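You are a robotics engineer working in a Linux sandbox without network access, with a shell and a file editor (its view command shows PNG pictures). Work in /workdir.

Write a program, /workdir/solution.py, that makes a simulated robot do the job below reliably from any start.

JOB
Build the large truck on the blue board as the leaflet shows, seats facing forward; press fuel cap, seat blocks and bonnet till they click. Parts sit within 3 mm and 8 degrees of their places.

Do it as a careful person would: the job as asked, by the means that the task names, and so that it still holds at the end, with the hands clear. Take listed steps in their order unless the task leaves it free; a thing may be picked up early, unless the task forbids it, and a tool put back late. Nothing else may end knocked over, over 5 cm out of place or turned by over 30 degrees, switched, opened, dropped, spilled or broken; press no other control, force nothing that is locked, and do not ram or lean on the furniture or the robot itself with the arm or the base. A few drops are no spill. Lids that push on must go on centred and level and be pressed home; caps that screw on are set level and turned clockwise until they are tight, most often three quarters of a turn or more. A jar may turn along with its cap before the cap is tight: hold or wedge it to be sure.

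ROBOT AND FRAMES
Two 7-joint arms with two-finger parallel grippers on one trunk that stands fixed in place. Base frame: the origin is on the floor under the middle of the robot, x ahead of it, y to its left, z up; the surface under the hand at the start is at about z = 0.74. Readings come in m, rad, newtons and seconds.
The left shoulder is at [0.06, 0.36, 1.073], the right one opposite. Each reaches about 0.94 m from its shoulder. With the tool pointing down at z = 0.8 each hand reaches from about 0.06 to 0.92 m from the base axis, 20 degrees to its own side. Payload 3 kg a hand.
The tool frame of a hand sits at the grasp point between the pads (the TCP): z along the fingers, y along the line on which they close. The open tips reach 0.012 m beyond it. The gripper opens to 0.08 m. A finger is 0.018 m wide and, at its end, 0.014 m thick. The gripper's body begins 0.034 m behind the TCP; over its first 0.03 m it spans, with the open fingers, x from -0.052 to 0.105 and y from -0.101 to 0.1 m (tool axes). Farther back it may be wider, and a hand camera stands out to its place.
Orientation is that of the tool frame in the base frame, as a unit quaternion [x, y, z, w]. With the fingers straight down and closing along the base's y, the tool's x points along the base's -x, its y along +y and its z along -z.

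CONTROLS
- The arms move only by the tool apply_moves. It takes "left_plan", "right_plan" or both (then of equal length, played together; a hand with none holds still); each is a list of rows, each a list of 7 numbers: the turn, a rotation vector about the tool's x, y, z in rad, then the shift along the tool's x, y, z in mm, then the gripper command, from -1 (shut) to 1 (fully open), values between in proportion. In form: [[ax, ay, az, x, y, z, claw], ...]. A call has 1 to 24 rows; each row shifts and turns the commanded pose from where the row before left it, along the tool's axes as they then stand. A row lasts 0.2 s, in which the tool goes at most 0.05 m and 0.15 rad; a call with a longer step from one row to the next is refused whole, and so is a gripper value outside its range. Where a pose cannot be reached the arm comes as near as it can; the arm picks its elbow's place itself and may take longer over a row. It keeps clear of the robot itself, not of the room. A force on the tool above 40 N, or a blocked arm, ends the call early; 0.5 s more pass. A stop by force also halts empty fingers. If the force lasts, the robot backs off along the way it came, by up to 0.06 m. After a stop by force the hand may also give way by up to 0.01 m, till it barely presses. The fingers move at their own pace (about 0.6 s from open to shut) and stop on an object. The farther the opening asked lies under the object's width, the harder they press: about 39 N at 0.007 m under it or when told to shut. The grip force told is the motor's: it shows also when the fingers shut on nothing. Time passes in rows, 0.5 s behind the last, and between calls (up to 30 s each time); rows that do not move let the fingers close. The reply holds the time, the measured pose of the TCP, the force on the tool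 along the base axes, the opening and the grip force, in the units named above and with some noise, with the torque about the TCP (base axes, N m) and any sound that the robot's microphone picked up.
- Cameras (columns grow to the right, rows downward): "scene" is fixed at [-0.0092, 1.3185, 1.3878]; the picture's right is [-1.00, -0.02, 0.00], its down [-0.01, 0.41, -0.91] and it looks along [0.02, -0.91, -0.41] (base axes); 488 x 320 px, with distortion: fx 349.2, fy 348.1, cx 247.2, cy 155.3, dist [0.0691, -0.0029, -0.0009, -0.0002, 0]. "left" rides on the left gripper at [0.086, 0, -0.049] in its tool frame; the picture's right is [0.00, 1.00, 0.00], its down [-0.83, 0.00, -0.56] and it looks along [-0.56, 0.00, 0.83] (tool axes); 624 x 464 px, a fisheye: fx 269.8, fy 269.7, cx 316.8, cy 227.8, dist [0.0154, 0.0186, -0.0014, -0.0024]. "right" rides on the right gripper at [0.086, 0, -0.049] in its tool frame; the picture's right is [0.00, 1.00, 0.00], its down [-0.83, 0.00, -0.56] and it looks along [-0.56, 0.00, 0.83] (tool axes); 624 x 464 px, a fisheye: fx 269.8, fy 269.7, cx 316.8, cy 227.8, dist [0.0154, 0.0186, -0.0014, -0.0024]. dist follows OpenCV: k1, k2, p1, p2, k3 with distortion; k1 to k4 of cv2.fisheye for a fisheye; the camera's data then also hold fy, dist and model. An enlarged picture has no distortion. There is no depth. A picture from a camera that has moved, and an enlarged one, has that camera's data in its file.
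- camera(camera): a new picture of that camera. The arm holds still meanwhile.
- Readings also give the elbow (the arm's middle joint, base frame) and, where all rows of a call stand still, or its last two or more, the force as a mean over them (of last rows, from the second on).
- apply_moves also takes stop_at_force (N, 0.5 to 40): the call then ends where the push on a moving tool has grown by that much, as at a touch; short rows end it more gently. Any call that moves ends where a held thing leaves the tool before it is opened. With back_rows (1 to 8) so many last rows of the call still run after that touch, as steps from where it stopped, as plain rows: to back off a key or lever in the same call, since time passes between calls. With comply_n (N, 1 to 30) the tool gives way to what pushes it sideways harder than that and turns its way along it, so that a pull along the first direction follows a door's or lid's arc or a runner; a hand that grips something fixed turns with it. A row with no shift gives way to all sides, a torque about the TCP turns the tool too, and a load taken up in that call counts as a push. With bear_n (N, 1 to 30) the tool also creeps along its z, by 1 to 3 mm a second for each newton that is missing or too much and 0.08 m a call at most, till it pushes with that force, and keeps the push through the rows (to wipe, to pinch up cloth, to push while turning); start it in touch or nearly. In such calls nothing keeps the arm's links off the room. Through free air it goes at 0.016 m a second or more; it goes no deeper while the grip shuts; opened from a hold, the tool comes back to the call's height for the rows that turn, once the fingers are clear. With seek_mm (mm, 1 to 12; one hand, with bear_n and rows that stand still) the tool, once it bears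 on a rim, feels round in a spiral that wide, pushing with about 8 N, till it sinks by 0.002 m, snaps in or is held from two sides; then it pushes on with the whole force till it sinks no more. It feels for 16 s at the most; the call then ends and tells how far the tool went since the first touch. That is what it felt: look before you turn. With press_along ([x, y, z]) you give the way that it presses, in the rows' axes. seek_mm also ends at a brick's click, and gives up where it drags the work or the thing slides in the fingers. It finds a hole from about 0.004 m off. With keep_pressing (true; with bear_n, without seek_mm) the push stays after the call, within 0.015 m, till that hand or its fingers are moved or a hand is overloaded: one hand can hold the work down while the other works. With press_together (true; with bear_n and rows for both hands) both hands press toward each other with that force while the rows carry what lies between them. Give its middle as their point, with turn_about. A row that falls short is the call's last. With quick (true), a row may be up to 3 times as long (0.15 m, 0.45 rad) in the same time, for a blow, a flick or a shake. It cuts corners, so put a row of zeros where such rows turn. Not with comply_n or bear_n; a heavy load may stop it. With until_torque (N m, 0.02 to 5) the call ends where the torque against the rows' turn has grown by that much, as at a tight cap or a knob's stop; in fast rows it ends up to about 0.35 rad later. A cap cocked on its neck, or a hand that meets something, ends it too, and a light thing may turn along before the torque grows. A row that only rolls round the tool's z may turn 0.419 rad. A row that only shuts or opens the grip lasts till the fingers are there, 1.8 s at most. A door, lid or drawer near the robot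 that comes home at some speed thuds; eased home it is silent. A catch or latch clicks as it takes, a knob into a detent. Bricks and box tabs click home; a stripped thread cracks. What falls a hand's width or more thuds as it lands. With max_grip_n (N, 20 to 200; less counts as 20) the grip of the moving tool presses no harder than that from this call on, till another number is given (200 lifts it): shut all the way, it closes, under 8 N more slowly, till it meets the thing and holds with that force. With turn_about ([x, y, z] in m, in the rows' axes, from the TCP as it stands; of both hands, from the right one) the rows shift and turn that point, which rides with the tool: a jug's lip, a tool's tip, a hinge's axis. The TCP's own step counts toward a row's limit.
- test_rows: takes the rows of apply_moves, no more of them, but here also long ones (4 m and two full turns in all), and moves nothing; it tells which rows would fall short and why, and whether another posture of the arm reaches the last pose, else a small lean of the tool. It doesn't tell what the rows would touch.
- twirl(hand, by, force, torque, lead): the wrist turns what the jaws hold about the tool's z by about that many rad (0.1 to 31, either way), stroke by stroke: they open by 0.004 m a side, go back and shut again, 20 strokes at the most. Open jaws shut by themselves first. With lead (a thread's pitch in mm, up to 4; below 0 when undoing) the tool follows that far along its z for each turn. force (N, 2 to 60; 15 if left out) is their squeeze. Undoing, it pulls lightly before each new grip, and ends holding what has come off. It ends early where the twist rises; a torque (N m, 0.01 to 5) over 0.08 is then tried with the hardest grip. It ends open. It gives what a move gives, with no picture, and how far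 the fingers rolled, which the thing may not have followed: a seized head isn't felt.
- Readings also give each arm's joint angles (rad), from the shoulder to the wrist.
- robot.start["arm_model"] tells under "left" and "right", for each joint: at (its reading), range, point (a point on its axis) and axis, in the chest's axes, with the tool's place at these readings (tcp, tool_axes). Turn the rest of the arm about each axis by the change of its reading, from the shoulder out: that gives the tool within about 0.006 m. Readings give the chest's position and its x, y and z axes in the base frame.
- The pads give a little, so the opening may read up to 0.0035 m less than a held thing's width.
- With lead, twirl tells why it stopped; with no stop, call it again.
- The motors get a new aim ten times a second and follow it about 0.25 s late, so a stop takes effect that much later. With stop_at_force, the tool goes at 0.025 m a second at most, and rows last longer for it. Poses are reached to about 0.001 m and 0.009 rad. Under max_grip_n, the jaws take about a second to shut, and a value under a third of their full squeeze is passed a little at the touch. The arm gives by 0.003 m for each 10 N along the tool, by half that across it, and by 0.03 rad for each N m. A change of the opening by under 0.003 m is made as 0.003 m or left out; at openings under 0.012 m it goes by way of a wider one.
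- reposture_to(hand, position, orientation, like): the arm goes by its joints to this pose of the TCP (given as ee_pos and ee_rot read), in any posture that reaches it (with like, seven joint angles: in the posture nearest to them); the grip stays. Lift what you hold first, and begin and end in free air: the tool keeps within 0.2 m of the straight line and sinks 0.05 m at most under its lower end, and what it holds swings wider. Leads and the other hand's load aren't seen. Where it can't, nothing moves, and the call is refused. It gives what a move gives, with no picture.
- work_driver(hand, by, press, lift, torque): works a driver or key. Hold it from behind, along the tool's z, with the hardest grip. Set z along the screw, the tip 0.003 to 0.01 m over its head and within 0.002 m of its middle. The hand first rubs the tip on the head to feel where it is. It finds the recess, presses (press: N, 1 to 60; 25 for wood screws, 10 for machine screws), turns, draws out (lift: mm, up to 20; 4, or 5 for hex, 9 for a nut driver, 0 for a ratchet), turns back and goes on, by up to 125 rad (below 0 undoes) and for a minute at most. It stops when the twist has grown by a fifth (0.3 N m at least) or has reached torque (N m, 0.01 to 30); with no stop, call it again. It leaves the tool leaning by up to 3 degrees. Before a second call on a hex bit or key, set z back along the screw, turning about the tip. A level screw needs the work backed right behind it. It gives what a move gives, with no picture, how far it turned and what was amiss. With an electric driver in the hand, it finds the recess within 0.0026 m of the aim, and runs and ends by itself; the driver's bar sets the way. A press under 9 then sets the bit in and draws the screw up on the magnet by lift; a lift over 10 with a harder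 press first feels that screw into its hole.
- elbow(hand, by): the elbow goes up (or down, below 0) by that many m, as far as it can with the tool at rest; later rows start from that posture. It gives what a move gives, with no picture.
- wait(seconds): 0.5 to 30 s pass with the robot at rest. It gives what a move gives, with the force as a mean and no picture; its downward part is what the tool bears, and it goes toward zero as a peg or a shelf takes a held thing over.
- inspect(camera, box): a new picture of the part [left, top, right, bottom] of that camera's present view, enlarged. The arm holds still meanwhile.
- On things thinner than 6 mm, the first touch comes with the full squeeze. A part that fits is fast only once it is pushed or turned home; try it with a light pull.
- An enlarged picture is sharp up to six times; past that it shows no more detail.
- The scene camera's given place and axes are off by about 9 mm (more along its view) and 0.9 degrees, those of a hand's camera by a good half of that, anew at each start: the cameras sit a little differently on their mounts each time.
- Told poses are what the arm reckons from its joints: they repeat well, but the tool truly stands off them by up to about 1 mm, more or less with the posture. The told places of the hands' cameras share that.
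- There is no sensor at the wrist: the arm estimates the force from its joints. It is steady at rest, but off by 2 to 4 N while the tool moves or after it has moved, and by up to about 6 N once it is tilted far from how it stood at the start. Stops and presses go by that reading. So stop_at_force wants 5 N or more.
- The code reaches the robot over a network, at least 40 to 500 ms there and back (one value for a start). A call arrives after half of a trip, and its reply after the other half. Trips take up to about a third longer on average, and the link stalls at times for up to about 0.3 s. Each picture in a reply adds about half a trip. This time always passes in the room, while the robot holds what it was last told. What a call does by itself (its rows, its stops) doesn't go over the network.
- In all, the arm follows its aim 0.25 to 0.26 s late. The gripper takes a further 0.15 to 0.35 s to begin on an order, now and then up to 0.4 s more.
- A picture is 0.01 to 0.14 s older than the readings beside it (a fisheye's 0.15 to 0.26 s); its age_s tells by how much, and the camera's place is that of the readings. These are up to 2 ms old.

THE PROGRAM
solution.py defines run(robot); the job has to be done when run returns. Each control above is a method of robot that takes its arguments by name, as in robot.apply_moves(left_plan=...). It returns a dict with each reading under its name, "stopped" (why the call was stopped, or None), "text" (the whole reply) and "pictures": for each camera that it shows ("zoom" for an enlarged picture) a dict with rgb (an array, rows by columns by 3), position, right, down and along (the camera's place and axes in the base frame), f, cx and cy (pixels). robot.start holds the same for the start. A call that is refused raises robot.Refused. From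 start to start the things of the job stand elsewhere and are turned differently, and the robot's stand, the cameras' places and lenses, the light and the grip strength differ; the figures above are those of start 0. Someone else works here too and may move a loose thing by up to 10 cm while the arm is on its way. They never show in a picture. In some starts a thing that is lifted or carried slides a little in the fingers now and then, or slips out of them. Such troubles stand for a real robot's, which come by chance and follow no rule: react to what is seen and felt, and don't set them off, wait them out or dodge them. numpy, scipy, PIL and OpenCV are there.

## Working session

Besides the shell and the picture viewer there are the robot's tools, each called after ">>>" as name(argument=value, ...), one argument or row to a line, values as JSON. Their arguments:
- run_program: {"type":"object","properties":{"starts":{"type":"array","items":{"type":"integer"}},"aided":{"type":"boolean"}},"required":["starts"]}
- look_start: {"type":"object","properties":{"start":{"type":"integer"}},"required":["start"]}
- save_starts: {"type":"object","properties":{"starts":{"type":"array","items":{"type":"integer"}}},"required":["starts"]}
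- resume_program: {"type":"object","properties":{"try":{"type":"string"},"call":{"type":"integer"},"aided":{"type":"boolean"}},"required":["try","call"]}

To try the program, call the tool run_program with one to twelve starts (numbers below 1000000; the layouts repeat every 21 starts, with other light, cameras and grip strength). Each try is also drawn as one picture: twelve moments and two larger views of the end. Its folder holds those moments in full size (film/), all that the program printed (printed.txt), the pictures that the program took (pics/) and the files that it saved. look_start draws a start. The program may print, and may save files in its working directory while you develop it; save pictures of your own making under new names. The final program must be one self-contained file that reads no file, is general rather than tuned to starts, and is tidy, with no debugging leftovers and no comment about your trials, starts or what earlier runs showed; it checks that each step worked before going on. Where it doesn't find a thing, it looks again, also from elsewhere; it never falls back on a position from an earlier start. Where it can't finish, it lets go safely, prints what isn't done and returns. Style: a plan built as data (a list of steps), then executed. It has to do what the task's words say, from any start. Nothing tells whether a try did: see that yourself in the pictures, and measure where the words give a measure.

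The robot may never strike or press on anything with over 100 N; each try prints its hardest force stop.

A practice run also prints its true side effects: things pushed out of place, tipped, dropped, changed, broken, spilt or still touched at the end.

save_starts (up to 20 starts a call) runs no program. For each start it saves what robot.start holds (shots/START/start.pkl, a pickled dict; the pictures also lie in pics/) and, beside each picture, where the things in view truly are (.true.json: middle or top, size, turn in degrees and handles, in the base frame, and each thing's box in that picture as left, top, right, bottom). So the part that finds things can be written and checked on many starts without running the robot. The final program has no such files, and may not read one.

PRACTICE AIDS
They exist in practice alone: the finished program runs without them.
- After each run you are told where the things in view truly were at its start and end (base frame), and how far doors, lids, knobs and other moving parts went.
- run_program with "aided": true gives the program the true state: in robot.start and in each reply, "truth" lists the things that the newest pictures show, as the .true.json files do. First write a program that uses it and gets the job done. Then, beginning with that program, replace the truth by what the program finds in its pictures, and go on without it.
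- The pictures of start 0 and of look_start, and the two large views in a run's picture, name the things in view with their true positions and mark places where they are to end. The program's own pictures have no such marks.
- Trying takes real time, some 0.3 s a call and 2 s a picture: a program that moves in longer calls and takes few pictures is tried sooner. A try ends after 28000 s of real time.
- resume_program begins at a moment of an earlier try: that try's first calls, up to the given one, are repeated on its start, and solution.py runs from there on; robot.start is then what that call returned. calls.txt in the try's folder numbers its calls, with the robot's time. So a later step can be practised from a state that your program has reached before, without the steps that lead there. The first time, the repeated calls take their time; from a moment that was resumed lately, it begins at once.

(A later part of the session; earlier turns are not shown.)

```bash
cd /workdir && ls && wc -l src/*.py dev/*.py solution.py && cat dev/main_exp.py && cat dev/build.py
```

```text
dev
pics
runs
shots
solution.py
src
start0
   259 src/a_geometry.py
   118 src/b_models.py
   232 src/c_vision.py
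   241 src/d_arms.py
   257 src/e_scene.py
    99 src/f_setup.py
   232 src/g_search.py
   226 src/h_grasps.py
   309 src/i_skills.py
   120 src/j_plan.py
    75 dev/base.py
    25 dev/build.py
    55 dev/cal0.py
    52 dev/cal1.py
    19 dev/cal2.py
    10 dev/drift.py
     7 dev/ed.py
    46 dev/lib.py
    13 dev/m0.py
    36 dev/m1.py
    20 dev/main_exp.py
    17 dev/main_survey.py
     6 dev/mv.py
    21 dev/ortho.py
    52 dev/rec.py
    32 dev/rp.py
    16 dev/rv.py
    16 dev/sheet.py
    16 dev/sv.py
    10 dev/t_find.py
    19 dev/t_plan.py
    73 dev/tri.py
    50 dev/tri2.py
    29 dev/tri3.py
    12 dev/v.py
  2179 solution.py
  4999 total
import warnings; warnings.filterwarnings("ignore", "Gimbal")
LAST = 99
def run(robot):
    scene = begin(robot)
    if not STATE:
        calibrate(scene); checkpoint(scene, "cal")
        survey(scene); checkpoint(scene, "s0")
    k = 0
    try:
        for k, step in enumerate(PLAN):
            if k < sum(p.built for p in scene.parts): continue
            log("=== STEP", k, step.kind)
            if not carry_out(scene, step): print("FAILED step", k); break
            checkpoint(scene, "s%d" % (k + 1))
            if k >= LAST: break
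        else:
            withdraw(scene)
    except Exception as e:
        print(k, repr(e)); log(traceback.format_exc())
    print("%d built, t %.0f real %.0f cpu %.0f" % (sum(p.built for p in scene.parts), Recorder.t, time.time() - _T0, time.process_time()))
"""build.py final | build.py dev/main_x.py [checkpoint.pkl]"""
import sys, glob, base64, zlib, pickle
src=''.join(open(f).read() for f in sorted(glob.glob('/workdir/src/*.py')))
if sys.argv[1]=='final':
    src=''.join(l for l in src.splitlines(True) if not l.rstrip().endswith('#dev'))
else:
    src+=open('/workdir/dev/rec.py').read()
    if len(sys.argv)>2:
        st=pickle.load(open(sys.argv[2],'rb')); st['start']=pickle.load(open(sys.argv[2].rsplit('/',1)[0]+'/start_small.pkl','rb')); print('resume at call',st['calls'])
        src+='\nSTATE=pickle.loads(zlib.decompress(base64.b64decode(%r)))\n'%base64.b64encode(zlib.compress(pickle.dumps(st)))
    else: src+='\nSTATE=None\n'
    src+='''
def begin(robot):
    if STATE:
        Recorder.calls = STATE["calls"]; open("first.txt", "w").write(str(Recorder.calls))
        start = dict(STATE["start"]); start.update({k: v for k, v in STATE["readings"].items()}); start.update({k: v for k, v in robot.start.items() if k not in ("pictures", "arm_model")})
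        start["pictures"] = {k: dict(p, rgb=np.zeros(p["rgb"], np.uint8)) for k, p in start["pictures"].items()}
        rec = Recorder(robot); rec.start = start
        pickle.dump(STATE["start"], open("start_small.pkl", "wb"))
        scene = Scene(rec); restore(scene, STATE)
        return scene
    pickle.dump(dict(robot.start, pictures={k: dict(p, rgb=p["rgb"].shape) for k, p in robot.start["pictures"].items()}), open("start_small.pkl", "wb"))
    return Scene(Recorder(robot))
'''+open(sys.argv[1]).read()
compile(src,'solution.py','exec'); open('/workdir/solution.py','w').write(src); print(len(src.splitlines()),'lines')
```

```bash
cd /workdir && cat src/a_geometry.py src/b_models.py
```

```text
"""Builds the large truck with two arms and their hand cameras.

Every part has a solid model that is fitted to the edges in the pictures. Grasps are chosen
against a height map of the scene, parts that lie the wrong way up are passed from hand to hand,
and every part is lined up over its place by sight, lowered by feel and checked by sight.
"""
import functools
import itertools
from dataclasses import dataclass, field

import cv2
import numpy as np
from scipy.optimize import least_squares
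from scipy.spatial import ConvexHull
from scipy.spatial.transform import Rotation

MM = 0.001
UP = np.array([0.0, 0.0, 1.0])
SIDES = (1, -1)


class Trouble(Exception):
    """A step did not work out."""


# ---------------------------------------------------------------- poses

def frame(position=(0, 0, 0), rotation=np.eye(3)):
    """A pose, or a stack of poses, as 4 x 4 matrices."""
    stack = np.broadcast_shapes(np.shape(position)[:-1], np.shape(rotation)[:-2])
    pose = np.zeros((*stack, 4, 4))
    pose[..., :3, :3], pose[..., :3, 3], pose[..., 3, 3] = rotation, position, 1.0
    return pose


def at(x=0.0, y=0.0, z=0.0, yaw=0.0, pitch=0.0, roll=0.0):
    """A pose given in millimetres and degrees."""
    turn = Rotation.from_euler("ZYX", [yaw, pitch, roll], degrees=True)
    return frame(np.array([x, y, z]) * MM, turn.as_matrix())


def inverse(pose):
    back = np.swapaxes(pose[..., :3, :3], -1, -2)
    return frame(-(back @ pose[..., :3, 3:])[..., 0], back)


def moved(pose, points):
    return points @ np.swapaxes(pose[..., :3, :3], -1, -2) + (
        pose[:3, 3] if pose.ndim == 2 else pose[..., None, :3, 3])


def shifted(pose, offset):
    return frame(pose[..., :3, 3] + offset, pose[..., :3, :3])


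def nudge(step, about):
    """The motion that turns by step[3:] about a point and then shifts by step[:3]."""
    rotation = cv2.Rodrigues(np.asarray(step[3:], float))[0]
    return frame(about - rotation @ about + step[:3], rotation)


def turn_vector(rotation):
    return Rotation.from_matrix(rotation).as_rotvec()


def turn_matrix(vector):
    return Rotation.from_rotvec(vector).as_matrix()


def difference(pose, reference):
    """The shift and turn, in outer axes, that bring the reference to the pose."""
    turn = pose[..., :3, :3] @ np.swapaxes(reference[..., :3, :3], -1, -2)
    return np.concatenate([pose[..., :3, 3] - reference[..., :3, 3], turn_vector(turn)], -1)


def norm(vectors):
    return np.linalg.norm(vectors, axis=-1)


def unit(vectors):
    return vectors / np.maximum(norm(vectors), 1e-12)[..., None]


# ---------------------------------------------------------------- solid models

class Solid:
    """A convex body, given by its corners in millimetres."""

    def __init__(self, corners, pose=None):
        self.corners = np.asarray(corners, float) * MM
        if pose is not None:
            self.corners = moved(pose, self.corners)
        planes = []
        for plane in ConvexHull(self.corners).equations:
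            if not any(np.abs(plane - known).max() < 1e-5 for known in planes):
                planes.append(plane)
        self.planes = np.array(planes)

    def heights(self, points):
        """How far the points lie above the plane of each face."""
        return points @ self.planes[:, :3].T + self.planes[:, 3]

    def edges(self):
        on_face = np.abs(self.heights(self.corners)) < 1e-7
        shared = on_face.T.astype(int) @ on_face
        for i, j in zip(*np.nonzero(np.triu(shared >= 2, 1))):
            ends = self.corners[on_face[:, i] & on_face[:, j]]
            along = ends @ np.cross(self.planes[i, :3], self.planes[j, :3])
            yield ends[along.argmin()], ends[along.argmax()], self.planes[i, :3], self.planes[j, :3]

    def skin(self, spacing):
        """Points spread over the faces, with the normals there."""
        for plane, height in zip(self.planes, self.heights(self.corners).T):
            face = self.corners[np.abs(height) < 1e-7]
            middle = face.mean(0)
            first = unit(np.cross(plane[:3], np.eye(3)[np.abs(plane[:3]).argmin()]))
            axes = np.array([first, np.cross(plane[:3], first)])
            reach = np.floor(np.abs((face - middle) @ axes.T).max(0) / spacing)
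            grid = np.meshgrid(*[np.arange(-n, n + 1) * spacing for n in reach])
            points = middle + np.stack(grid, -1).reshape(-1, 2) @ axes
            points = points[self.heights(points).max(1) < 1e-7]
            yield np.hstack([points, np.tile(plane[:3], (len(points), 1))])


def span(extent):
    """An interval, given by its ends or by its half width."""
    return (-extent, extent) if np.isscalar(extent) else tuple(sorted(extent))


def box(x, y, z, bevel=0.0, pose=None):
    spans = np.array([span(x), span(y), span(z)], float)
    corners = np.array(list(itertools.product(*spans)))
    inward = np.sign(spans.mean(1) - corners) * bevel
    return Solid(np.vstack([corners + inward * (1 - axis) for axis in np.eye(3)]), pose)


def layers(*levels, pose=None):
    """The hull of level rectangles, each given as (x extent, y extent, z)."""
    return Solid([(a, b, z) for x, y, z in levels for a in span(x) for b in span(y)], pose)


def lathe(*rings, pose=None, sides=24):
    """The hull of level circles, each given as (radius, z)."""
    angles = np.arange(sides) * 2 * np.pi / sides
    return Solid([(r * np.cos(a), r * np.sin(a), z) for r, z in rings for a in angles], pose)


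def pierced(x, y, z, holes, pose=None):
    """A box with upright rectangular holes right through it, as a list of boxes."""
    holes = [(span(a), span(b)) for a, b in holes]
    cuts = sorted({*span(x), *(end for hole, _ in holes for end in hole)})
    pieces = []
    for strip in zip(cuts, cuts[1:]):
        gaps = [end for a, b in holes if a[0] < np.mean(strip) < a[1] for end in b]
        ends = sorted([*span(y), *gaps])
        pieces += [box(strip, side, z, pose=pose) for side in zip(ends[::2], ends[1::2])]
    return pieces


def outline(corners, normal, closed=True):
    """Edges that are drawn on a face; corners in millimetres."""
    corners, normal = np.asarray(corners, float) * MM, np.asarray(normal, float)
    ends = np.roll(corners, -1, 0)
    return [(a, b, normal, normal) for a, b in list(zip(corners, ends))[:None if closed else -1]]


def circle(radius, z, up=1):
    angles = np.arange(24) * np.pi / 12
    return outline([(radius * np.cos(a), radius * np.sin(a), z) for a in angles], (0, 0, up))


class Shape:
    """A union of solids, with sample points on its edges and on its faces."""

    def __init__(self, solids, marks=(), spacing=2.0, colour=None):
        self.solids, self.colour = solids, colour
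        self.planes = np.vstack([solid.planes for solid in solids])
        self.starts = np.cumsum([0] + [len(solid.planes) for solid in solids[:-1]])
        self.corners = np.vstack([solid.corners for solid in solids])
        self.low, self.high = self.corners.min(0), self.corners.max(0)
        self.centre = (self.low + self.high) / 2
        self.radius = norm(self.corners - self.centre).max()
        samples = self.sample([e for solid in solids for e in solid.edges()], spacing * MM)
        samples = samples[self.is_crease(samples)]
        if marks:
            samples = np.vstack([samples, self.sample(marks, spacing * MM)])
        self.points, self.tangents, self.side_a, self.side_b = np.split(samples, 4, axis=1)
        bend = (self.side_a * self.side_b).sum(1)
        self.drawn = bend > 0.9999
        self.rounded = (bend > 0.9) & ~self.drawn
        skin = np.vstack([face for solid in solids for face in solid.skin(1.5 * spacing * MM)])
        skin = skin[self.distance(skin[:, :3] + 0.2 * MM * skin[:, 3:]) > 0]
        self.skin, self.skin_normals = skin[:, :3], skin[:, 3:]
        self.hull_points = np.vstack([self.corners[ConvexHull(self.corners).vertices], self.points[::3]])

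    @staticmethod
    def sample(edges, spacing):
        rows = []
        for start, end, side_a, side_b in edges:
            count = max(1, round(norm(end - start) / spacing))
            rows += [np.r_[start + (end - start) * (k + 0.5) / count, unit(end - start), side_a, side_b]
                     for k in range(count)]
        return np.array(rows)

    def is_crease(self, samples):
        """Tells true edges of the union from seams and from edges that lie inside it."""
        point, _, side_a, side_b = np.split(samples, 4, axis=1)
        cosine = (side_a * side_b).sum(1, keepdims=True)
        beyond_a, beyond_b = unit(side_a - cosine * side_b), unit(side_b - cosine * side_a)
        probes = (beyond_a - 0.1 * side_b, beyond_b - 0.1 * side_a, side_a + side_b)
        a, b, outside = (self.distance(point + 0.05 * MM * probe) < 0 for probe in probes)
        return np.where(outside, a ^ b, ~a & ~b)

    def distance(self, points):
        """Roughly how far the points lie outside the shape; negative inside it."""
        heights = points @ self.planes[:, :3].T + self.planes[:, 3]
        return np.maximum.reduceat(heights, self.starts, axis=-1).min(-1)

    def edges_facing(self, eye, among=True):
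        """The numbers of the edge samples that show from a point."""
        sight = unit(eye - self.points)
        facing_a, facing_b = (sight * self.side_a).sum(1), (sight * self.side_b).sum(1)
        shows = np.where(self.rounded, facing_a * facing_b <= 0, np.maximum(facing_a, facing_b) > 0.03)
        index = np.flatnonzero(shows & (np.abs((sight * self.tangents).sum(1)) < 0.95) & among)
        return index[self.drawn[index] | ~self.hides(self.points[index] + 0.3 * MM * sight[index], eye, -0.03 * MM)]

    def raster(self, pose):
        """The underside and top over whole millimetres of the level plane, and their first cell."""
        corners = moved(pose, self.corners)[:, :2] / MM
        first = np.floor(corners.min(0)).astype(int)
        under = np.full(np.ceil(corners.max(0)).astype(int) - first + 1, np.inf)
        top = -under
        for solid in self.solids:
            corners = moved(pose, solid.corners)[:, :2] / MM
            low, high = np.floor(corners.min(0)).astype(int), np.ceil(corners.max(0)).astype(int) + 1
            planes = solid.planes @ inverse(pose)
            rise = np.where(np.abs(planes[:, 2]) < 1e-6, 1e-6, planes[:, 2])
            xs, ys = (np.arange(a, b)[:, None] * MM for a, b in zip(low, high))
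            levels = -((xs * planes[:, 0])[:, None] + ys * planes[:, 1] + planes[:, 3] - 1e-5) / rise
            lower, upper = levels[..., rise < 0].max(-1), levels[..., rise > 0].min(-1)
            window = tuple(slice(a, b) for a, b in zip(low - first, high - first))
            under[window] = np.minimum(under[window], np.where(lower <= upper, lower, np.inf))
            top[window] = np.maximum(top[window], np.where(lower <= upper, upper, -np.inf))
        return under, top, first

    def hides(self, points, eye, margin):
        """Whether the shape, grown by a margin, stands between the points and the eye."""
        sight = eye - points
        nearest = np.clip(((self.centre - points) * sight).sum(1) / (sight * sight).sum(1), 0, 1)
        hidden = norm(points + nearest[:, None] * sight - self.centre) < self.radius + abs(margin)
        if hidden.any():
            planes = self.planes.astype(np.float32)
            near = points[hidden].astype(np.float32) @ planes[:, :3].T + (planes[:, 3] - margin)
            fall = near - (planes[:, :3] @ eye.astype(np.float32) + (planes[:, 3] - margin))
            crossing = near / np.where(np.abs(fall) < 1e-9, np.float32(1e-9), fall)
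            enters = np.maximum.reduceat(np.where(fall > -1e-9, crossing, 0), self.starts, axis=1)
            leaves = np.minimum.reduceat(np.where(fall > -1e-9, 1, crossing), self.starts, axis=1)
            hidden[hidden] = (np.maximum(enters, 0) < np.minimum(leaves, 1)).any(1)
        return hidden


# ---------------------------------------------------------------- the kit
# Sizes are in millimetres. The truck's frame lies on the board under the truck's middle,
# with x toward its front and y to its left.

POCKETS = [(x, y) for x in (-38.0, 10.0) for y in (28.0, -28.0)]
DOORWAYS = [(x, y) for y in (57.5, -57.5) for x in (-28.0, 28.0)]
DOOR_STANDS = [(x, y) for x in (-245.0, -355.0) for y in (20.0, 85.0)]
SEAT_STANDS = [(x, -145.0) for x in (-140.0, -75.0, -10.0, 55.0)]
JAMBS = ((52.7, 55.2), (59.8, 62))
TABLE_LEVEL, TABLE_EDGE = -5.0, -226.0


def around(centre, half):
    return centre - half, centre + half


def truck_shape():
    pockets = [(around(x, 14.2), around(y, 15.2)) for x, y in POCKETS] + [((43.8, 58.2), 42.2)]
    solids = [box(60.4, 62, (20, 32)), *pierced(60.4, 55.2, (32, 37), pockets),
              box((71.6, 144.7), 40.6, (25, 44)), *pierced((71.6, 144.7), 40.6, (44, 66), [((71.6, 140.7), 36.9)]),
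              *pierced((79.1, 132.8), 21.9, (44, 51), [((83.7, 128.2), 17.25)]),
              box((-144.7, -71.6), 40.6, (25, 54)),
              *pierced((-144.7, -71.6), 40.6, (54, 66), [((-140.7, -71.6), 36.9)]),
              lathe((5, 53), (5, 67), (3.8, 70), pose=at(-107)),
              lathe((4.5, 66), (4.5, 71), (3.7, 72.5), pose=at(-88, -51))]
    for end in SIDES:
        solids += pierced((60.4 * end, 71.6 * end), 62, (48, 66), [((63.8 * end, 68.3 * end), 52.1)])
        solids += [box((60.4 * end, 71.6 * end), 62, (20, 48)), box((144.7 * end, 151 * end), 58, (22, 30))]
        for side in SIDES:
            solids += [box((71.6 * end, 144.7 * end), (40.6 * side, 62 * side), (58, 66)),
                       lathe((27, -10), (27, 10), pose=at(107 * end, 51 * side, 27, roll=90)),
                       box((53.3 * end, 60.4 * end), (55.2 * side, 59.8 * side), (32, 62))]
            solids += [box((49.3 * end, 60.4 * end), (a * side, b * side), (37, 62)) for a, b in JAMBS]
    for side in SIDES:
        solids += [box(60.4, (59.8 * side, 62 * side), (32, 37)), box(2.8, (55.2 * side, 59.8 * side), (32, 62))]
        solids += [box(6.8, (a * side, b * side), (37, 62)) for a, b in JAMBS]
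    return Shape(solids, spacing=3.0)


def stands_shape():
    solids = []
    for x, y in SEAT_STANDS:
        solids += pierced(18, 15, (0, 10), [(3.4, 7.4)], at(x, y))
    for x, y in DOOR_STANDS:
        solids += pierced(30, 7, (0, 10), [(25.6, 2.2)], at(x, y))
    for x in (-300.0, -377.0):
        solids += pierced(7, 57, (0, 10), [(2.4, 52.2)], at(x, -110))
    solids += pierced(12, 47, (0, 10), [(7.2, 42.2)], at(-230, -110))
    return Shape(solids, spacing=3.0)


BOARD_X, BOARD_Y = (-430.0, 430.0), (-200.0, 130.0)
TRUCK = truck_shape()
STANDS = stands_shape()
BOARD = Shape([box(BOARD_X, BOARD_Y, (TABLE_LEVEL, 0))], spacing=12.0)
LEAFLET = Shape([layers((212, (-3, 175), 0), (212, (145, 175), 265))], spacing=20.0)
LEAFLET_ZONE = Shape([layers((700, (155, 500), TABLE_LEVEL), (700, (305, 500), 262))], spacing=100.0)


def panel_shape(facing, windows):
    """A panel whose wings point along x times facing."""
    solids = [box(2, 52, (0, 58))]
    for side in SIDES:
        solids += [box(2, (52 * side, 60 * side), (16, 58)),
                   box((2 * facing, 11 * facing), (55 * side, 60 * side), (16, 58))]
    marks = [edge for side in SIDES for y, z in windows for edge in window(2 * side, y, z, side)]
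    return Shape(solids, marks, colour="wood")


def window(x, y, z, side, swap=False):
    """The straight parts of a rounded window frame on an upright face."""
    (y0, y1), (z0, z1) = span(y), span(z)
    lines = [[(x, y0 + 4, level), (x, y1 - 4, level)] for level in (z0, z1)]
    lines += [[(x, edge, z0 + 4), (x, edge, z1 - 4)] for edge in (y0, y1)]
    order = [1, 0, 2] if swap else [0, 1, 2]
    return [edge for line in lines
            for edge in outline(np.array(line)[:, order], np.array([side, 0, 0])[order], closed=False)]


SHAPES = {
    "door": Shape([box(25, 2, (0, 72))], colour="wood",
                  marks=[edge for side in SIDES for edge in window(2 * side, 18.8, (41, 66), side, swap=True)]),
    "back panel": panel_shape(1, [(20, (35, 50.5))]),
    "windscreen": panel_shape(-1, [((3, 47), (24, 52)), ((-47, -3), (24, 52))]),
    "seat": Shape([box(15, 16, (0, 8), bevel=2), box((-15, -8), 16, (8, 38), bevel=2),
                   box((-14.5, -8.5), 8, (38, 46), bevel=1.6), layers((3, 7, 0), (3, 7, -6.8), (2, 6, -8))],
                  spacing=1.5, colour="green"),
    "fuel cap": Shape([lathe((8.4, 0), (8.4, 12.8), (7.3, 14))], spacing=1.5, colour="red"),
    "spare tyre": Shape([lathe((26.6, 0), (26.6, 20))], colour="grey",
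                        marks=circle(14.5, 19) + circle(14.5, 1, -1)),
    "dashboard": Shape([layers((6, 41, 0), (7, 42, 1), (7, 42, 26.2)), box((-9, 7), 44, (26.2, 42.3), bevel=2),
                        lathe((11.6, -0.5), (11.6, 0.5), pose=at(-15.5, 28, 42.2, pitch=-65))], colour="grey"),
    "engine": Shape([layers((21, 16, 0), (22, 17, 1), (22, 17, 13)), lathe((7.5, 13), (7.5, 18.8))]
                    + [box(20, (8 * side, 16 * side), (12, 18.2), bevel=1.4) for side in SIDES], colour="grey"),
    "roof": Shape([box(60, 52, (0, 4)), layers((71, 63, 4), (72, 64, 5), (72, 64, 8), (68, 60, 10)),
                   lathe((20, 10), (20, 21.8))], spacing=3.0, colour="wood"),
    "bonnet": Shape([box(34, 36.5, (0, 6.5)), layers((34.6, 44, 6.5), (34.6, 44, 8.3), (32, 41.4, 10.7)),
                     box(20, 15, (9, 21), bevel=1.5)], colour="wood"),
    "seat block": Shape([layers((12.8, 13.8, 0), (14, 15, 1.2), (14, 15, 9)),
                         *pierced(14, 15, (9, 17.7), [(3.3, 7.3)])], spacing=1.5, colour="wood"),
}
COUNTS = {kind: 4 if kind in ("seat block", "seat", "door") else 1 for kind in SHAPES}
STAND_POSES = {"door": [at(x, y) for x, y in DOOR_STANDS],
               "back panel": [at(-300, -110, pitch=tilt) for tilt in (-5, 0, 5)],
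               "windscreen": [at(-377, -110, pitch=tilt) for tilt in (-5, 0, 5)]}
SPINS = [at(yaw=yaw) for yaw in range(0, 360, 15)]
SYMMETRIES = {kind: np.array(SPINS[::12] if kind in ("seat block", "engine", "bonnet", "door", "roof") else SPINS[:1])
              for kind in SHAPES}
SYMMETRIES["fuel cap"] = np.array(SPINS)
SYMMETRIES["spare tyre"] = np.array(SPINS + [spin @ at(z=20, roll=180) for spin in SPINS])


def apart(kind, pose, other):
    """How far a part's corners would have to move between two poses that may differ by a symmetry."""
    corners = np.array(list(itertools.product(*zip(SHAPES[kind].low, SHAPES[kind].high))))
    return norm(moved(pose @ SYMMETRIES[kind], corners) - moved(other, corners)).max(1).min()
```

```bash
cd /workdir && cat src/c_vision.py src/d_arms.py
```

```text
# ---------------------------------------------------------------- pictures and model fitting

# Colours as (red - green, blue - green) of the logarithms, relative to the truck's wood, and their spreads.
COLOURS = {"wood": ((0.04, -0.05), (0.12, 0.24)), "green": ((-0.22, -0.03), (0.09, 0.17)),
           "grey": ((-0.17, 0.29), (0.11, 0.14)), "red": ((0.7, 0.25), (0.38, 0.3))}


class View:
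    """An enlarged picture, with the pose of the camera that took it."""

    def __init__(self, picture, pose, white=0.0):
        self.pose = pose
        self.focal = picture["f"]
        self.middle = np.array([picture["cx"], picture["cy"]])
        self.size = np.array(picture["rgb"].shape[1::-1])
        self.image = cv2.GaussianBlur(np.log(picture["rgb"].astype(np.float32) + 10), (0, 0), 0.9)
        self.white, self.likenesses = white, {}
        self.noise = max(0.004, 3 * float(np.median(norm(self.image[:, 2:] - self.image[:, :-2]))) / 2)
        self.blockers = []

    @property
    def eye(self):
        return self.pose[:3, 3]

    def likeness(self, colour):
        """An image that tells, from 0 to 1, how well each pixel fits a colour."""
        if colour not in self.likenesses:
            balanced = cv2.GaussianBlur(self.image, (0, 0), 0.7) - self.white
            middle, spread = np.float32(COLOURS[colour])
            away = (balanced[..., ::2] - balanced[..., 1:2] - middle) / spread
            away[(self.image[..., ::2] > 5.55) & (away < 0)] = 0
            self.likenesses[colour] = 1 / (1 + (away ** 2).sum(-1) ** 3)
        return self.likenesses[colour]

    def project(self, points):
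        """Pixel positions and depths."""
        local = (points - self.eye) @ self.pose[:3, :3]
        depth = np.maximum(local[..., 2], 1e-3)
        return self.middle + self.focal * local[..., :2] / depth[..., None], depth

    def rays(self, pixels):
        flat = (pixels - self.middle) / self.focal
        return unit(np.concatenate([flat, np.ones_like(flat[..., :1])], -1) @ self.pose[:3, :3].T)

    def holds(self, pixels, border=4):
        return ((pixels > border) & (pixels < self.size - 1 - border)).all(-1)

    def read(self, pixels, image=None):
        """The values of an image at a table of pixel positions."""
        return cv2.remap(self.image if image is None else image, pixels.astype(np.float32), None,
                         cv2.INTER_LINEAR, borderMode=cv2.BORDER_REPLICATE)

    def sees(self, points, obstacles, margin=0.4 * MM):
        """Which points are in the picture and are not behind any of the (shape, pose) pairs."""
        seen = self.holds(self.project(points)[0])
        for shape, pose in [*obstacles, *self.blockers]:
            if seen.any():
                back = inverse(pose)
                near = moved(back, points[seen] + 1.5 * MM * unit(self.eye - points[seen]))
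                seen[seen] = ~shape.hides(near, moved(back, self.eye), margin)
        return seen


def visible_edges(view, shape, pose, obstacles):
    """The numbers of the edge samples of a shape that show in a view."""
    index = shape.edges_facing(moved(inverse(pose), view.eye), view.holds(view.project(moved(pose, shape.points))[0]))
    return index[view.sees(moved(pose, shape.points[index]), obstacles)]


class Matches:
    """Candidate picture edges across the projected model edges, for one view."""

    def __init__(self, view, points, tangents, reach, colour=None, lines=False):
        self.view = view
        self.pixels, depth = view.project(points)
        along = unit(view.project(points + MM * tangents)[0] - self.pixels)
        self.normals = along[:, ::-1] * [-1, 1]
        self.scale = view.focal / depth
        half = int(np.ceil(max(2.0, reach * np.median(self.scale)))) + 3
        steps = np.arange(-half, half + 1.0)
        across = self.pixels[:, None] + self.normals[:, None] * steps[:, None]
        before, middle, after = (view.read(across + k * along[:, None]) for k in (-1.5, 0, 1.5))
        profile = (before + middle + after) / 3
        if lines:
            red = profile[..., 0]
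            strength = (red[:, 2:-2] - np.maximum(red[:, :-4], red[:, 4:])) / 2
            strength = np.pad(strength * (profile[..., 2] > red + 0.1).all(1, keepdims=True), ((0, 0), (1, 1)))
        else:
            strength = norm(profile[:, 2:] - profile[:, :-2]) / 2 - norm(after - before)[:, 1:-1] / 3
        low, peak, high = strength[:, :-2], strength[:, 1:-1], strength[:, 2:]
        is_peak = (peak > low) & (peak >= high) & (peak > 0.7 * view.noise)
        self.offsets = steps[2:-2] + np.where(is_peak, 0.5 * (high - low) / np.maximum(2 * peak - low - high, 1e-9), 0)
        self.support = np.where(is_peak, np.abs(peak) / (np.abs(peak) + 2 * view.noise), 0)
        if colour:
            beside = [view.read(across[:, 2:-2] + k * self.normals[:, None], view.likeness(colour)) for k in (-3, 3)]
            self.support *= 0.2 + 0.8 * np.maximum(*beside)

    def choose(self, points, width):
        """For moved points: the gap to the likeliest edge in metres, its support, and the slope."""
        pixels, depth = self.view.project(points)
        gaps = (self.offsets - ((pixels - self.pixels) * self.normals).sum(1)[:, None]) / self.scale[:, None]
        width = np.maximum(width, 0.7 / self.scale)[:, None]
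        merit = self.support * np.exp(-0.5 * (gaps / width) ** 2)
        best = np.arange(len(points)), merit.argmax(1)
        flat = (pixels - self.view.middle) / self.view.focal
        slope = np.c_[self.normals, -(flat * self.normals).sum(1)] @ self.view.pose[:3, :3].T
        return gaps[best], merit[best], slope


def narrowing(reach):
    """Ever finer tolerances for matching edges."""
    return np.geomspace(reach / 2, 0.3 * MM, 1 + max(1, round(np.log(reach / (0.6 * MM)) / np.log(2.3))))


@dataclass
class Fit:
    pose: np.ndarray
    score: float
    count: int
    information: np.ndarray = None


def fit(views, shape, pose, obstacles=(), reach=3 * MM, slack=(0.01, 0.3)):
    """Moves a shape until its edges lie on those in the views.

    slack is the expected error of the pose as (metres, radians), or a matrix that weighs a step from it.
    """
    prior = np.diag(np.repeat(slack, 3) ** -2.0) if np.ndim(slack) == 1 else slack
    start, information, merits = pose, prior, np.zeros(1)
    for width in narrowing(reach):
        found = []
        for view in views:
            index = visible_edges(view, shape, pose, obstacles)
            if len(index):
                tangents = shape.tangents[index] @ pose[:3, :3].T
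                found.append((index, Matches(view, moved(pose, shape.points[index]), tangents, 2.5 * width, shape.colour)))
        if not found:
            return Fit(pose, 0.0, 0, prior)
        for _ in range(4):
            centre = moved(pose, shape.centre)
            away = np.r_[centre - moved(start, shape.centre), difference(pose, start)[3:]]
            information, pull, merits = prior.copy(), -prior @ away, []
            for index, matches in found:
                points = moved(pose, shape.points[index])
                gaps, merit, slope = matches.choose(points, width)
                rows = np.hstack([slope, np.cross(points - centre, slope)])
                weighted = rows.T * merit / (3 * width) ** 2
                information += weighted @ rows
                pull += weighted @ gaps
                merits.append(merit)
            pose = nudge(np.linalg.solve(information, pull), centre) @ pose
        merits = np.concatenate(merits)
    return Fit(pose, float(merits.mean()) * filled(views, shape, pose, obstacles), len(merits), information)


def filled(views, shape, pose, obstacles):
    """How far the shape's faces show its own colour."""
    every = max(1, len(shape.skin) // 250)
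    points, normals = moved(pose, shape.skin[::every]), shape.skin_normals[::every] @ pose[:3, :3].T
    total, weight = 0.0, 1e-6
    for view in views:
        facing = (unit(view.eye - points) * normals).sum(1)
        shows = facing > 0.1
        shows[shows] = view.sees(points[shows], obstacles)
        if shows.any():
            total += facing[shows] @ view.read(view.project(points[shows])[0][None], view.likeness(shape.colour))[0]
            weight += facing[shows].sum()
    return min(1.0, 0.3 + total / weight)


def grid_lines():
    """Sample points and directions of the lines that are printed on the board."""
    xs, ys = np.arange(-400, 401, 20.0), np.arange(-185, 116, 20.0)
    rows = [(x + 10, y, 0, 1, 0, 0) for x in xs[:-1] for y in ys]
    rows += [(x, y + 10, 0, 0, 1, 0) for x in xs for y in ys[:-1]]
    return np.array(rows)[:, :3] * MM, np.array(rows)[:, 3:]


GRID_POINTS, GRID_TANGENTS = grid_lines()


def landmarks(view, site, truck, obstacles, reach):
    """Matches for the truck, the stands, the board and its grid: a list of (points, matches, on the truck)."""
    found, standing = [], [(TRUCK, truck), (STANDS, site)]
    for shape, pose in [*standing, (BOARD, site)]:
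        index = visible_edges(view, shape, pose, [other for other in standing if other[0] is not shape] + obstacles)
        found.append((moved(pose, shape.points[index]), shape.tangents[index] @ pose[:3, :3].T, shape))
    shows = view.sees(moved(site, GRID_POINTS), standing + obstacles, 2 * MM)
    found.append((moved(site, GRID_POINTS[shows]), GRID_TANGENTS[shows] @ site[:3, :3].T, None))
    return [(points, Matches(view, points, tangents, reach, lines=shape is None), shape is TRUCK)
            for points, tangents, shape in found if len(points)]


def register(view, site, truck, obstacles, reach, slack, about, play=(1e-6, 1e-6)):
    """Corrects the pose of a view by the landmarks in it, and returns the fit of the truck, which may slide.

    slack and play are the expected errors, in metres and radians, of the view about a point and of the truck.
    """
    prior = np.diag(np.r_[np.repeat(slack, 3), play[0], *play] ** -2.0)
    total, middle = np.zeros(9), truck[:3, 3]
    for width in narrowing(reach):
        found, seen, slid = landmarks(view, site, truck, obstacles, 2.5 * width), np.eye(4), np.eye(4)
        for _ in range(4):
            information, pull, merits = prior.copy(), -prior @ total, np.zeros(1)
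            for points, matches, on_truck in found:
                points = moved(seen @ slid if on_truck else seen, points)
                gaps, merit, slope = matches.choose(points, width)
                sliding = np.c_[slope[:, :2], np.cross(points - middle, slope)[:, 2]]
                rows = np.hstack([slope, np.cross(points - about, slope), sliding * on_truck])
                weighted = rows.T * merit / (3 * width) ** 2
                information += weighted @ rows
                pull += weighted @ gaps
                merits = merit if on_truck else merits
            step = np.linalg.solve(information, pull)
            seen, total = nudge(step[:6], about) @ seen, total + step
            slid = nudge(np.r_[step[6:8], 0, 0, 0, step[8]], middle) @ slid
        view.pose, truck = inverse(seen) @ view.pose, slid @ truck
    return Fit(truck, float(merits.mean()), len(merits))


def likely_shifts(view, truck, obstacles):
    """The level shifts of up to two centimetres that bring the truck's edges best onto those in a view."""
    index = visible_edges(view, TRUCK, truck, obstacles)[::2]
    if len(index) < 50:
        return []
    points = moved(truck, TRUCK.points[index])
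    matches = Matches(view, points, TRUCK.tangents[index] @ truck[:3, :3].T, 26 * MM)
    shifts = np.array([(x, y, 0) for x in range(-18, 19, 2) for y in range(-18, 19, 2)]) * MM
    merits = np.array([matches.choose(points + shift, 1.5 * MM)[1].mean() for shift in shifts])
    return shifts[np.argsort(-merits)[:4]]


# ---------------------------------------------------------------- the arms

FULL_OPENING = 80 * MM
TIP = 12 * MM
GIVE = 0.25 * MM
ROW_SHIFT, ROW_TURN, MOST_ROWS = 45 * MM, 0.14, 24
DOWN = np.diag([-1.0, 1.0, -1.0])
FINGER = Shape([layers((9, (0, 14.5), 12), (10.5, (0, 26), -21), (10.5, (0, 26), -34))], spacing=2.0)
PALM = Shape([layers((20, 103, -34), (30, 105, -70), (32, 105, -145)), box((-53, -20), 17, (-43, -80)),
              box((73, 112), 14, (-47, -82)), layers(((73, 95), 12, -70), ((20, 40), 12, -85), ((20, 60), 12, -105)),
              lathe((48, -105), (60, -150), (60, -260), sides=12)], spacing=6.0)
FINGER_POINTS = np.vstack([FINGER.corners, FINGER.points, FINGER.skin[FINGER.skin_normals[:, 2] > 0.9]])[::2]
PALM_POINTS = np.vstack([PALM.corners, PALM.points[::2], PALM.skin[PALM.skin_normals[:, 2] > 0.5]])
PALM_FRONT = Shape(PALM.solids[:1], spacing=50.0)
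LINK_RADIUS = 0.07
POSTURE = np.array([-0.5, 0.1, 0.55, 2.2, 0.0, 0.9, 0.0])


def finger_poses(opening):
    return [frame(np.multiply.outer(opening, (0, side / 2, 0)), np.diag([side, side, 1.0])) for side in SIDES]


def hand_bodies(pose, opening):
    """The hand as (shape, pose) pairs."""
    return [(PALM, pose), *((FINGER, pose @ finger) for finger in finger_poses(opening))]


def backed(pose, distance):
    """The tool's pose, drawn back along its fingers."""
    return shifted(pose, -distance * pose[..., :3, 2])


def pointing(yaw, pitch=0.0):
    """The tool's rotation with the fingers down, pitched toward its camera and then yawed, in degrees."""
    return at(yaw=yaw)[:3, :3] @ DOWN @ at(pitch=pitch)[:3, :3]


def lean_and_yaw(rotation):
    """Splits a rotation of the tool into a yaw, with the fingers down, and a lean that follows it."""
    fingers = rotation[..., 2]
    lean = unit(np.cross(fingers, UP)) * np.arccos(np.clip(-fingers[..., 2:], -1, 1))
    level = turn_matrix(-lean) @ rotation
    return lean, np.arctan2(-level[..., 1, 0], -level[..., 0, 0])


def camera_pose(picture):
    left, _, right = np.linalg.svd(np.stack([picture["right"], picture["down"], picture["along"]], 1))
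    return frame(picture["position"], left @ right)


class Arm:
    """One arm with its hand and camera. Both arms share one dictionary of latest readings."""

    def __init__(self, robot, hand, readings):
        self.robot, self.hand, self.readings = robot, hand, readings
        self.side = 1 if hand == "left" else -1
        model = robot.start["arm_model"][hand]
        chest = frame(robot.start["chest position"], np.transpose(robot.start["chest axes"]))
        self.zero, self.limits = np.array(model["at"]), np.array(model["range"])
        self.axes = unit(np.array(model["axis"]) @ chest[:3, :3].T)
        self.pivots = moved(chest, np.array(model["point"]))
        self.zero_pose = chest @ frame(model["tcp"], Rotation.from_matrix(np.transpose(model["tool_axes"])).as_matrix())
        self.lens = robot.start["pictures"][hand]
        self.mount = inverse(self.told) @ camera_pose(self.lens)
        self.mount_error = self.error = np.eye(4)
        self.white = np.zeros(3, np.float32)
        self.aim_opening = FULL_OPENING
        self.other = self.load = self.hold = self.width = None
        self.heard = []

    def reading(self, name):
        return np.array(self.readings[f"{self.hand}_{name}"], float)

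    @property
    def told(self):
        return frame(self.reading("ee_pos"), Rotation.from_quat(self.reading("ee_rot")).as_matrix())

    @property
    def pose(self):
        """The tool's pose, corrected by what its camera last saw of the fixed things."""
        return self.error @ self.told

    @property
    def opening(self):
        return float(self.reading("opening"))

    @property
    def load_pose(self):
        return self.pose @ self.hold

    def bodies(self):
        return hand_bodies(self.pose, self.opening)

    def blockers(self):
        """What may hide things from this hand's camera."""
        return [(PALM_FRONT, self.pose), *self.bodies()[1:], *self.other.bodies()]

    # kinematics

    def chain(self, joints):
        """For rows of joint angles: the tool's poses and the joints' axes and pivots."""
        pose, axes, pivots = frame(np.zeros((len(joints), 3))), [], []
        for axis, pivot, angles in zip(self.axes, self.pivots, (joints - self.zero).T):
            axes.append(pose[:, :3, :3] @ axis)
            pivots.append(pose[:, :3, :3] @ pivot + pose[:, :3, 3])
            turn = turn_matrix(angles[:, None] * axis)
            pose = pose @ frame(pivot - turn @ pivot, turn)
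        return pose @ self.zero_pose, np.stack(axes, 1), np.stack(pivots, 1)

    def heading(self, poses):
        """The direction from the shoulder to the wrist."""
        reach = backed(poses, 0.21)[..., :3, 3] - self.pivots[0]
        return np.arctan2(reach[..., 1], reach[..., 0])

    def unwound(self, poses):
        """The lean and yaw of poses, the yaw counted within the wrist's range."""
        lean, yaw = lean_and_yaw(poses[..., :3, :3])
        middle = self.heading(poses) - self.side * np.pi / 4
        return lean, middle + (yaw - middle + np.pi) % (2 * np.pi) - np.pi

    def solve(self, poses):
        """Joint angles with the elbow up and a little out, and how awkward they are: infinite if out of reach."""
        heading, sense = self.heading(poses), np.sign(self.axes[0, 2])
        joints = np.tile(POSTURE, (len(poses), 1))
        joints[:, 0] += sense * heading
        joints[:, 6] += sense * (heading - self.unwound(poses)[1])
        low, high = self.limits[:, 0] + 0.06, self.limits[:, 1] - 0.06
        for _ in range(20):
            reached, axes, pivots = self.chain(joints)
            miss = difference(poses, reached) * [1, 1, 1, 0.3, 0.3, 0.3]
            slopes = np.concatenate([np.cross(axes, reached[:, None, :3, 3] - pivots), 0.3 * axes], -1)
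            wish = 0.3 * (np.clip(joints, low + 0.3, high - 0.3) - joints) + (POSTURE - joints) * [0, 0, 0.3, 0, 0, 0, 0]
            gram = np.swapaxes(slopes, 1, 2) @ slopes
            wanted = miss - (wish[:, None] @ slopes)[:, 0]
            step = wish + (slopes @ np.linalg.solve(gram + 3e-4 * np.eye(6), wanted[..., None]))[..., 0]
            joints = np.clip(joints + step / np.maximum(1, norm(step) / 0.6)[:, None], low, high)
        cramped = np.maximum(0, 1 - np.minimum(joints - low, high - joints) / 0.45)
        stretched = np.maximum(0, 1 - np.sqrt(np.abs(np.linalg.eigvalsh(gram)[:, 0])) / 0.09)
        awkward = 2 * (cramped ** 2).sum(1) + 4 * stretched ** 2 + 0.1 * joints[:, 4] ** 2
        return joints, np.where(norm(miss) < 2 * MM, awkward, np.inf)

    def links(self, joints=None):
        """Points along the middle of the arm, from the elbow to the wrist's end."""
        joints = self.reading("joint angles")[None] if joints is None else joints
        poses, _, pivots = self.chain(joints)
        forearm = [pivots[:, 3] + share * (pivots[:, 4] - pivots[:, 3]) for share in np.linspace(0, 1, 7)]
        return np.stack([*forearm, backed(poses, 0.21)[:, :3, 3]], 1)

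    # motion

    def line(self, start, goal, shift=ROW_SHIFT):
        """Poses, one row apart, from just after the start to the goal."""
        (lean, goal_lean), (yaw, goal_yaw) = self.unwound(np.array([start, goal]))
        way = goal[:3, 3] - start[:3, 3]
        if norm(difference(goal, start)[3:]) < 0.3:
            goal_yaw = yaw + (goal_yaw - yaw + np.pi) % (2 * np.pi) - np.pi
        turn = norm(goal_lean - lean) + abs(goal_yaw - yaw)
        count = int(max(1, np.ceil(norm(way) / shift), np.ceil(turn / ROW_TURN)))
        share = np.arange(1, count + 1)[:, None] / count
        rotations = turn_matrix(lean + share * (goal_lean - lean)) @ turn_matrix((yaw + share * (goal_yaw - yaw)) * UP)
        return list(frame(start[:3, 3] + share * way, rotations @ DOWN))

    def rows(self, poses):
        steps = inverse(np.array([self.pose, *poses[:-1]])) @ np.array(poses)
        claws = np.full(len(steps), 2 * self.aim_opening / FULL_OPENING - 1)
        return np.c_[turn_vector(steps[:, :3, :3]), steps[:, :3, 3] / MM, claws].tolist()

    def call(self, control, **arguments):
        try:
            reply = getattr(self.robot, control)(**arguments)
        except self.robot.Refused as refusal:
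            raise Trouble(f"the robot refused: {refusal}") from refusal
        self.readings.update(reply)
        if reply["stopped"] or "heard" in reply or any("reach" in k for k in reply) or "seek_mm" in arguments: log("  reply", self.hand, self.reading("force"), [l[:130] for l in reply["text"].splitlines() if not l.startswith(("left_", "right_", "chest", "head", "t:")) and "joints allow" not in l])  #dev
        return reply

    def follow(self, poses, **options):
        """Moves the tool through poses; returns why it stopped early, if it did."""
        rows = self.rows(poses)
        for first in range(0, len(rows), MOST_ROWS):
            reply = self.call("apply_moves", **{f"{self.hand}_plan": rows[first:first + MOST_ROWS]}, **options)
            self.heard += [reply["heard"]] if reply.get("heard") else []
            if reply["stopped"]:
                return reply["stopped"]
        return None

    def is_at(self, goal, distance):
        miss = difference(goal, self.pose)
        return norm(miss[:3]) < distance and norm(miss[3:]) < 10 * distance

    def glide(self, goal, settle=1):
        """A short, gentle move through free air."""
        return self.follow(self.line(self.pose, goal, 12 * MM) + [goal] * settle)

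    def feel(self, goal, force=8.0, step=4 * MM, via=None):
        """A slow move that ends at a touch."""
        poses = self.line(self.pose, goal, step) if via is None else self.line(self.pose, via, step) + self.line(via, goal, step)
        return self.follow(poses, stop_at_force=force)

    def seek(self, force):
        """Feels round for a hole under the tool and pushes down into it."""
        return self.follow([self.pose] * 2, bear_n=force, seek_mm=3, press_along=(-self.pose[2, :3]).tolist())

    def ease_off(self):
        """Backs away from a push until the tool bears next to nothing."""
        for _ in range(3):
            push = self.reading("force")
            if norm(push) < 6:
                return
            self.follow([shifted(self.pose, GIVE * push)] * 2)

    def open_to(self, opening):
        self.aim_opening = float(np.clip(opening, 0, FULL_OPENING))
        self.follow([self.pose])

    # sight

    def fisheye(self, points, camera):
        """Where points show in the camera's own picture."""
        local = moved(inverse(camera), points)
        angle = np.arctan2(norm(local[..., :2]), local[..., 2])
        bent = angle * np.polyval([*self.lens["dist"][::-1], 1], angle ** 2)
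        return [self.lens["cx"], self.lens["cy"]] + self.lens["f"] * bent[..., None] * unit(local[..., :2])

    def camera_at(self, eye, rotation):
        """The tool's pose that puts the camera at a point."""
        return frame(eye - rotation @ self.mount[:3, 3], rotation)

    def picture(self, points):
        """An enlarged view of the points."""
        size = np.array(self.lens["rgb"].shape[1::-1])
        pixels = np.clip(self.fisheye(points, self.told @ self.mount @ self.mount_error), 0, size)
        side = np.clip(np.ptp(pixels, axis=0).max(), size[0] / 6, 0.7 * size[1])
        corner = np.clip((pixels.min(0) + pixels.max(0) - side) / 2, 0, size - side)
        corners = np.r_[corner, corner + side].astype(int).tolist()
        picture = self.robot.inspect(camera=self.hand, box=corners)["pictures"]["zoom"]
        view = View(picture, camera_pose(picture) @ self.mount_error, self.white)
        view.blockers = self.blockers()
        return view
```

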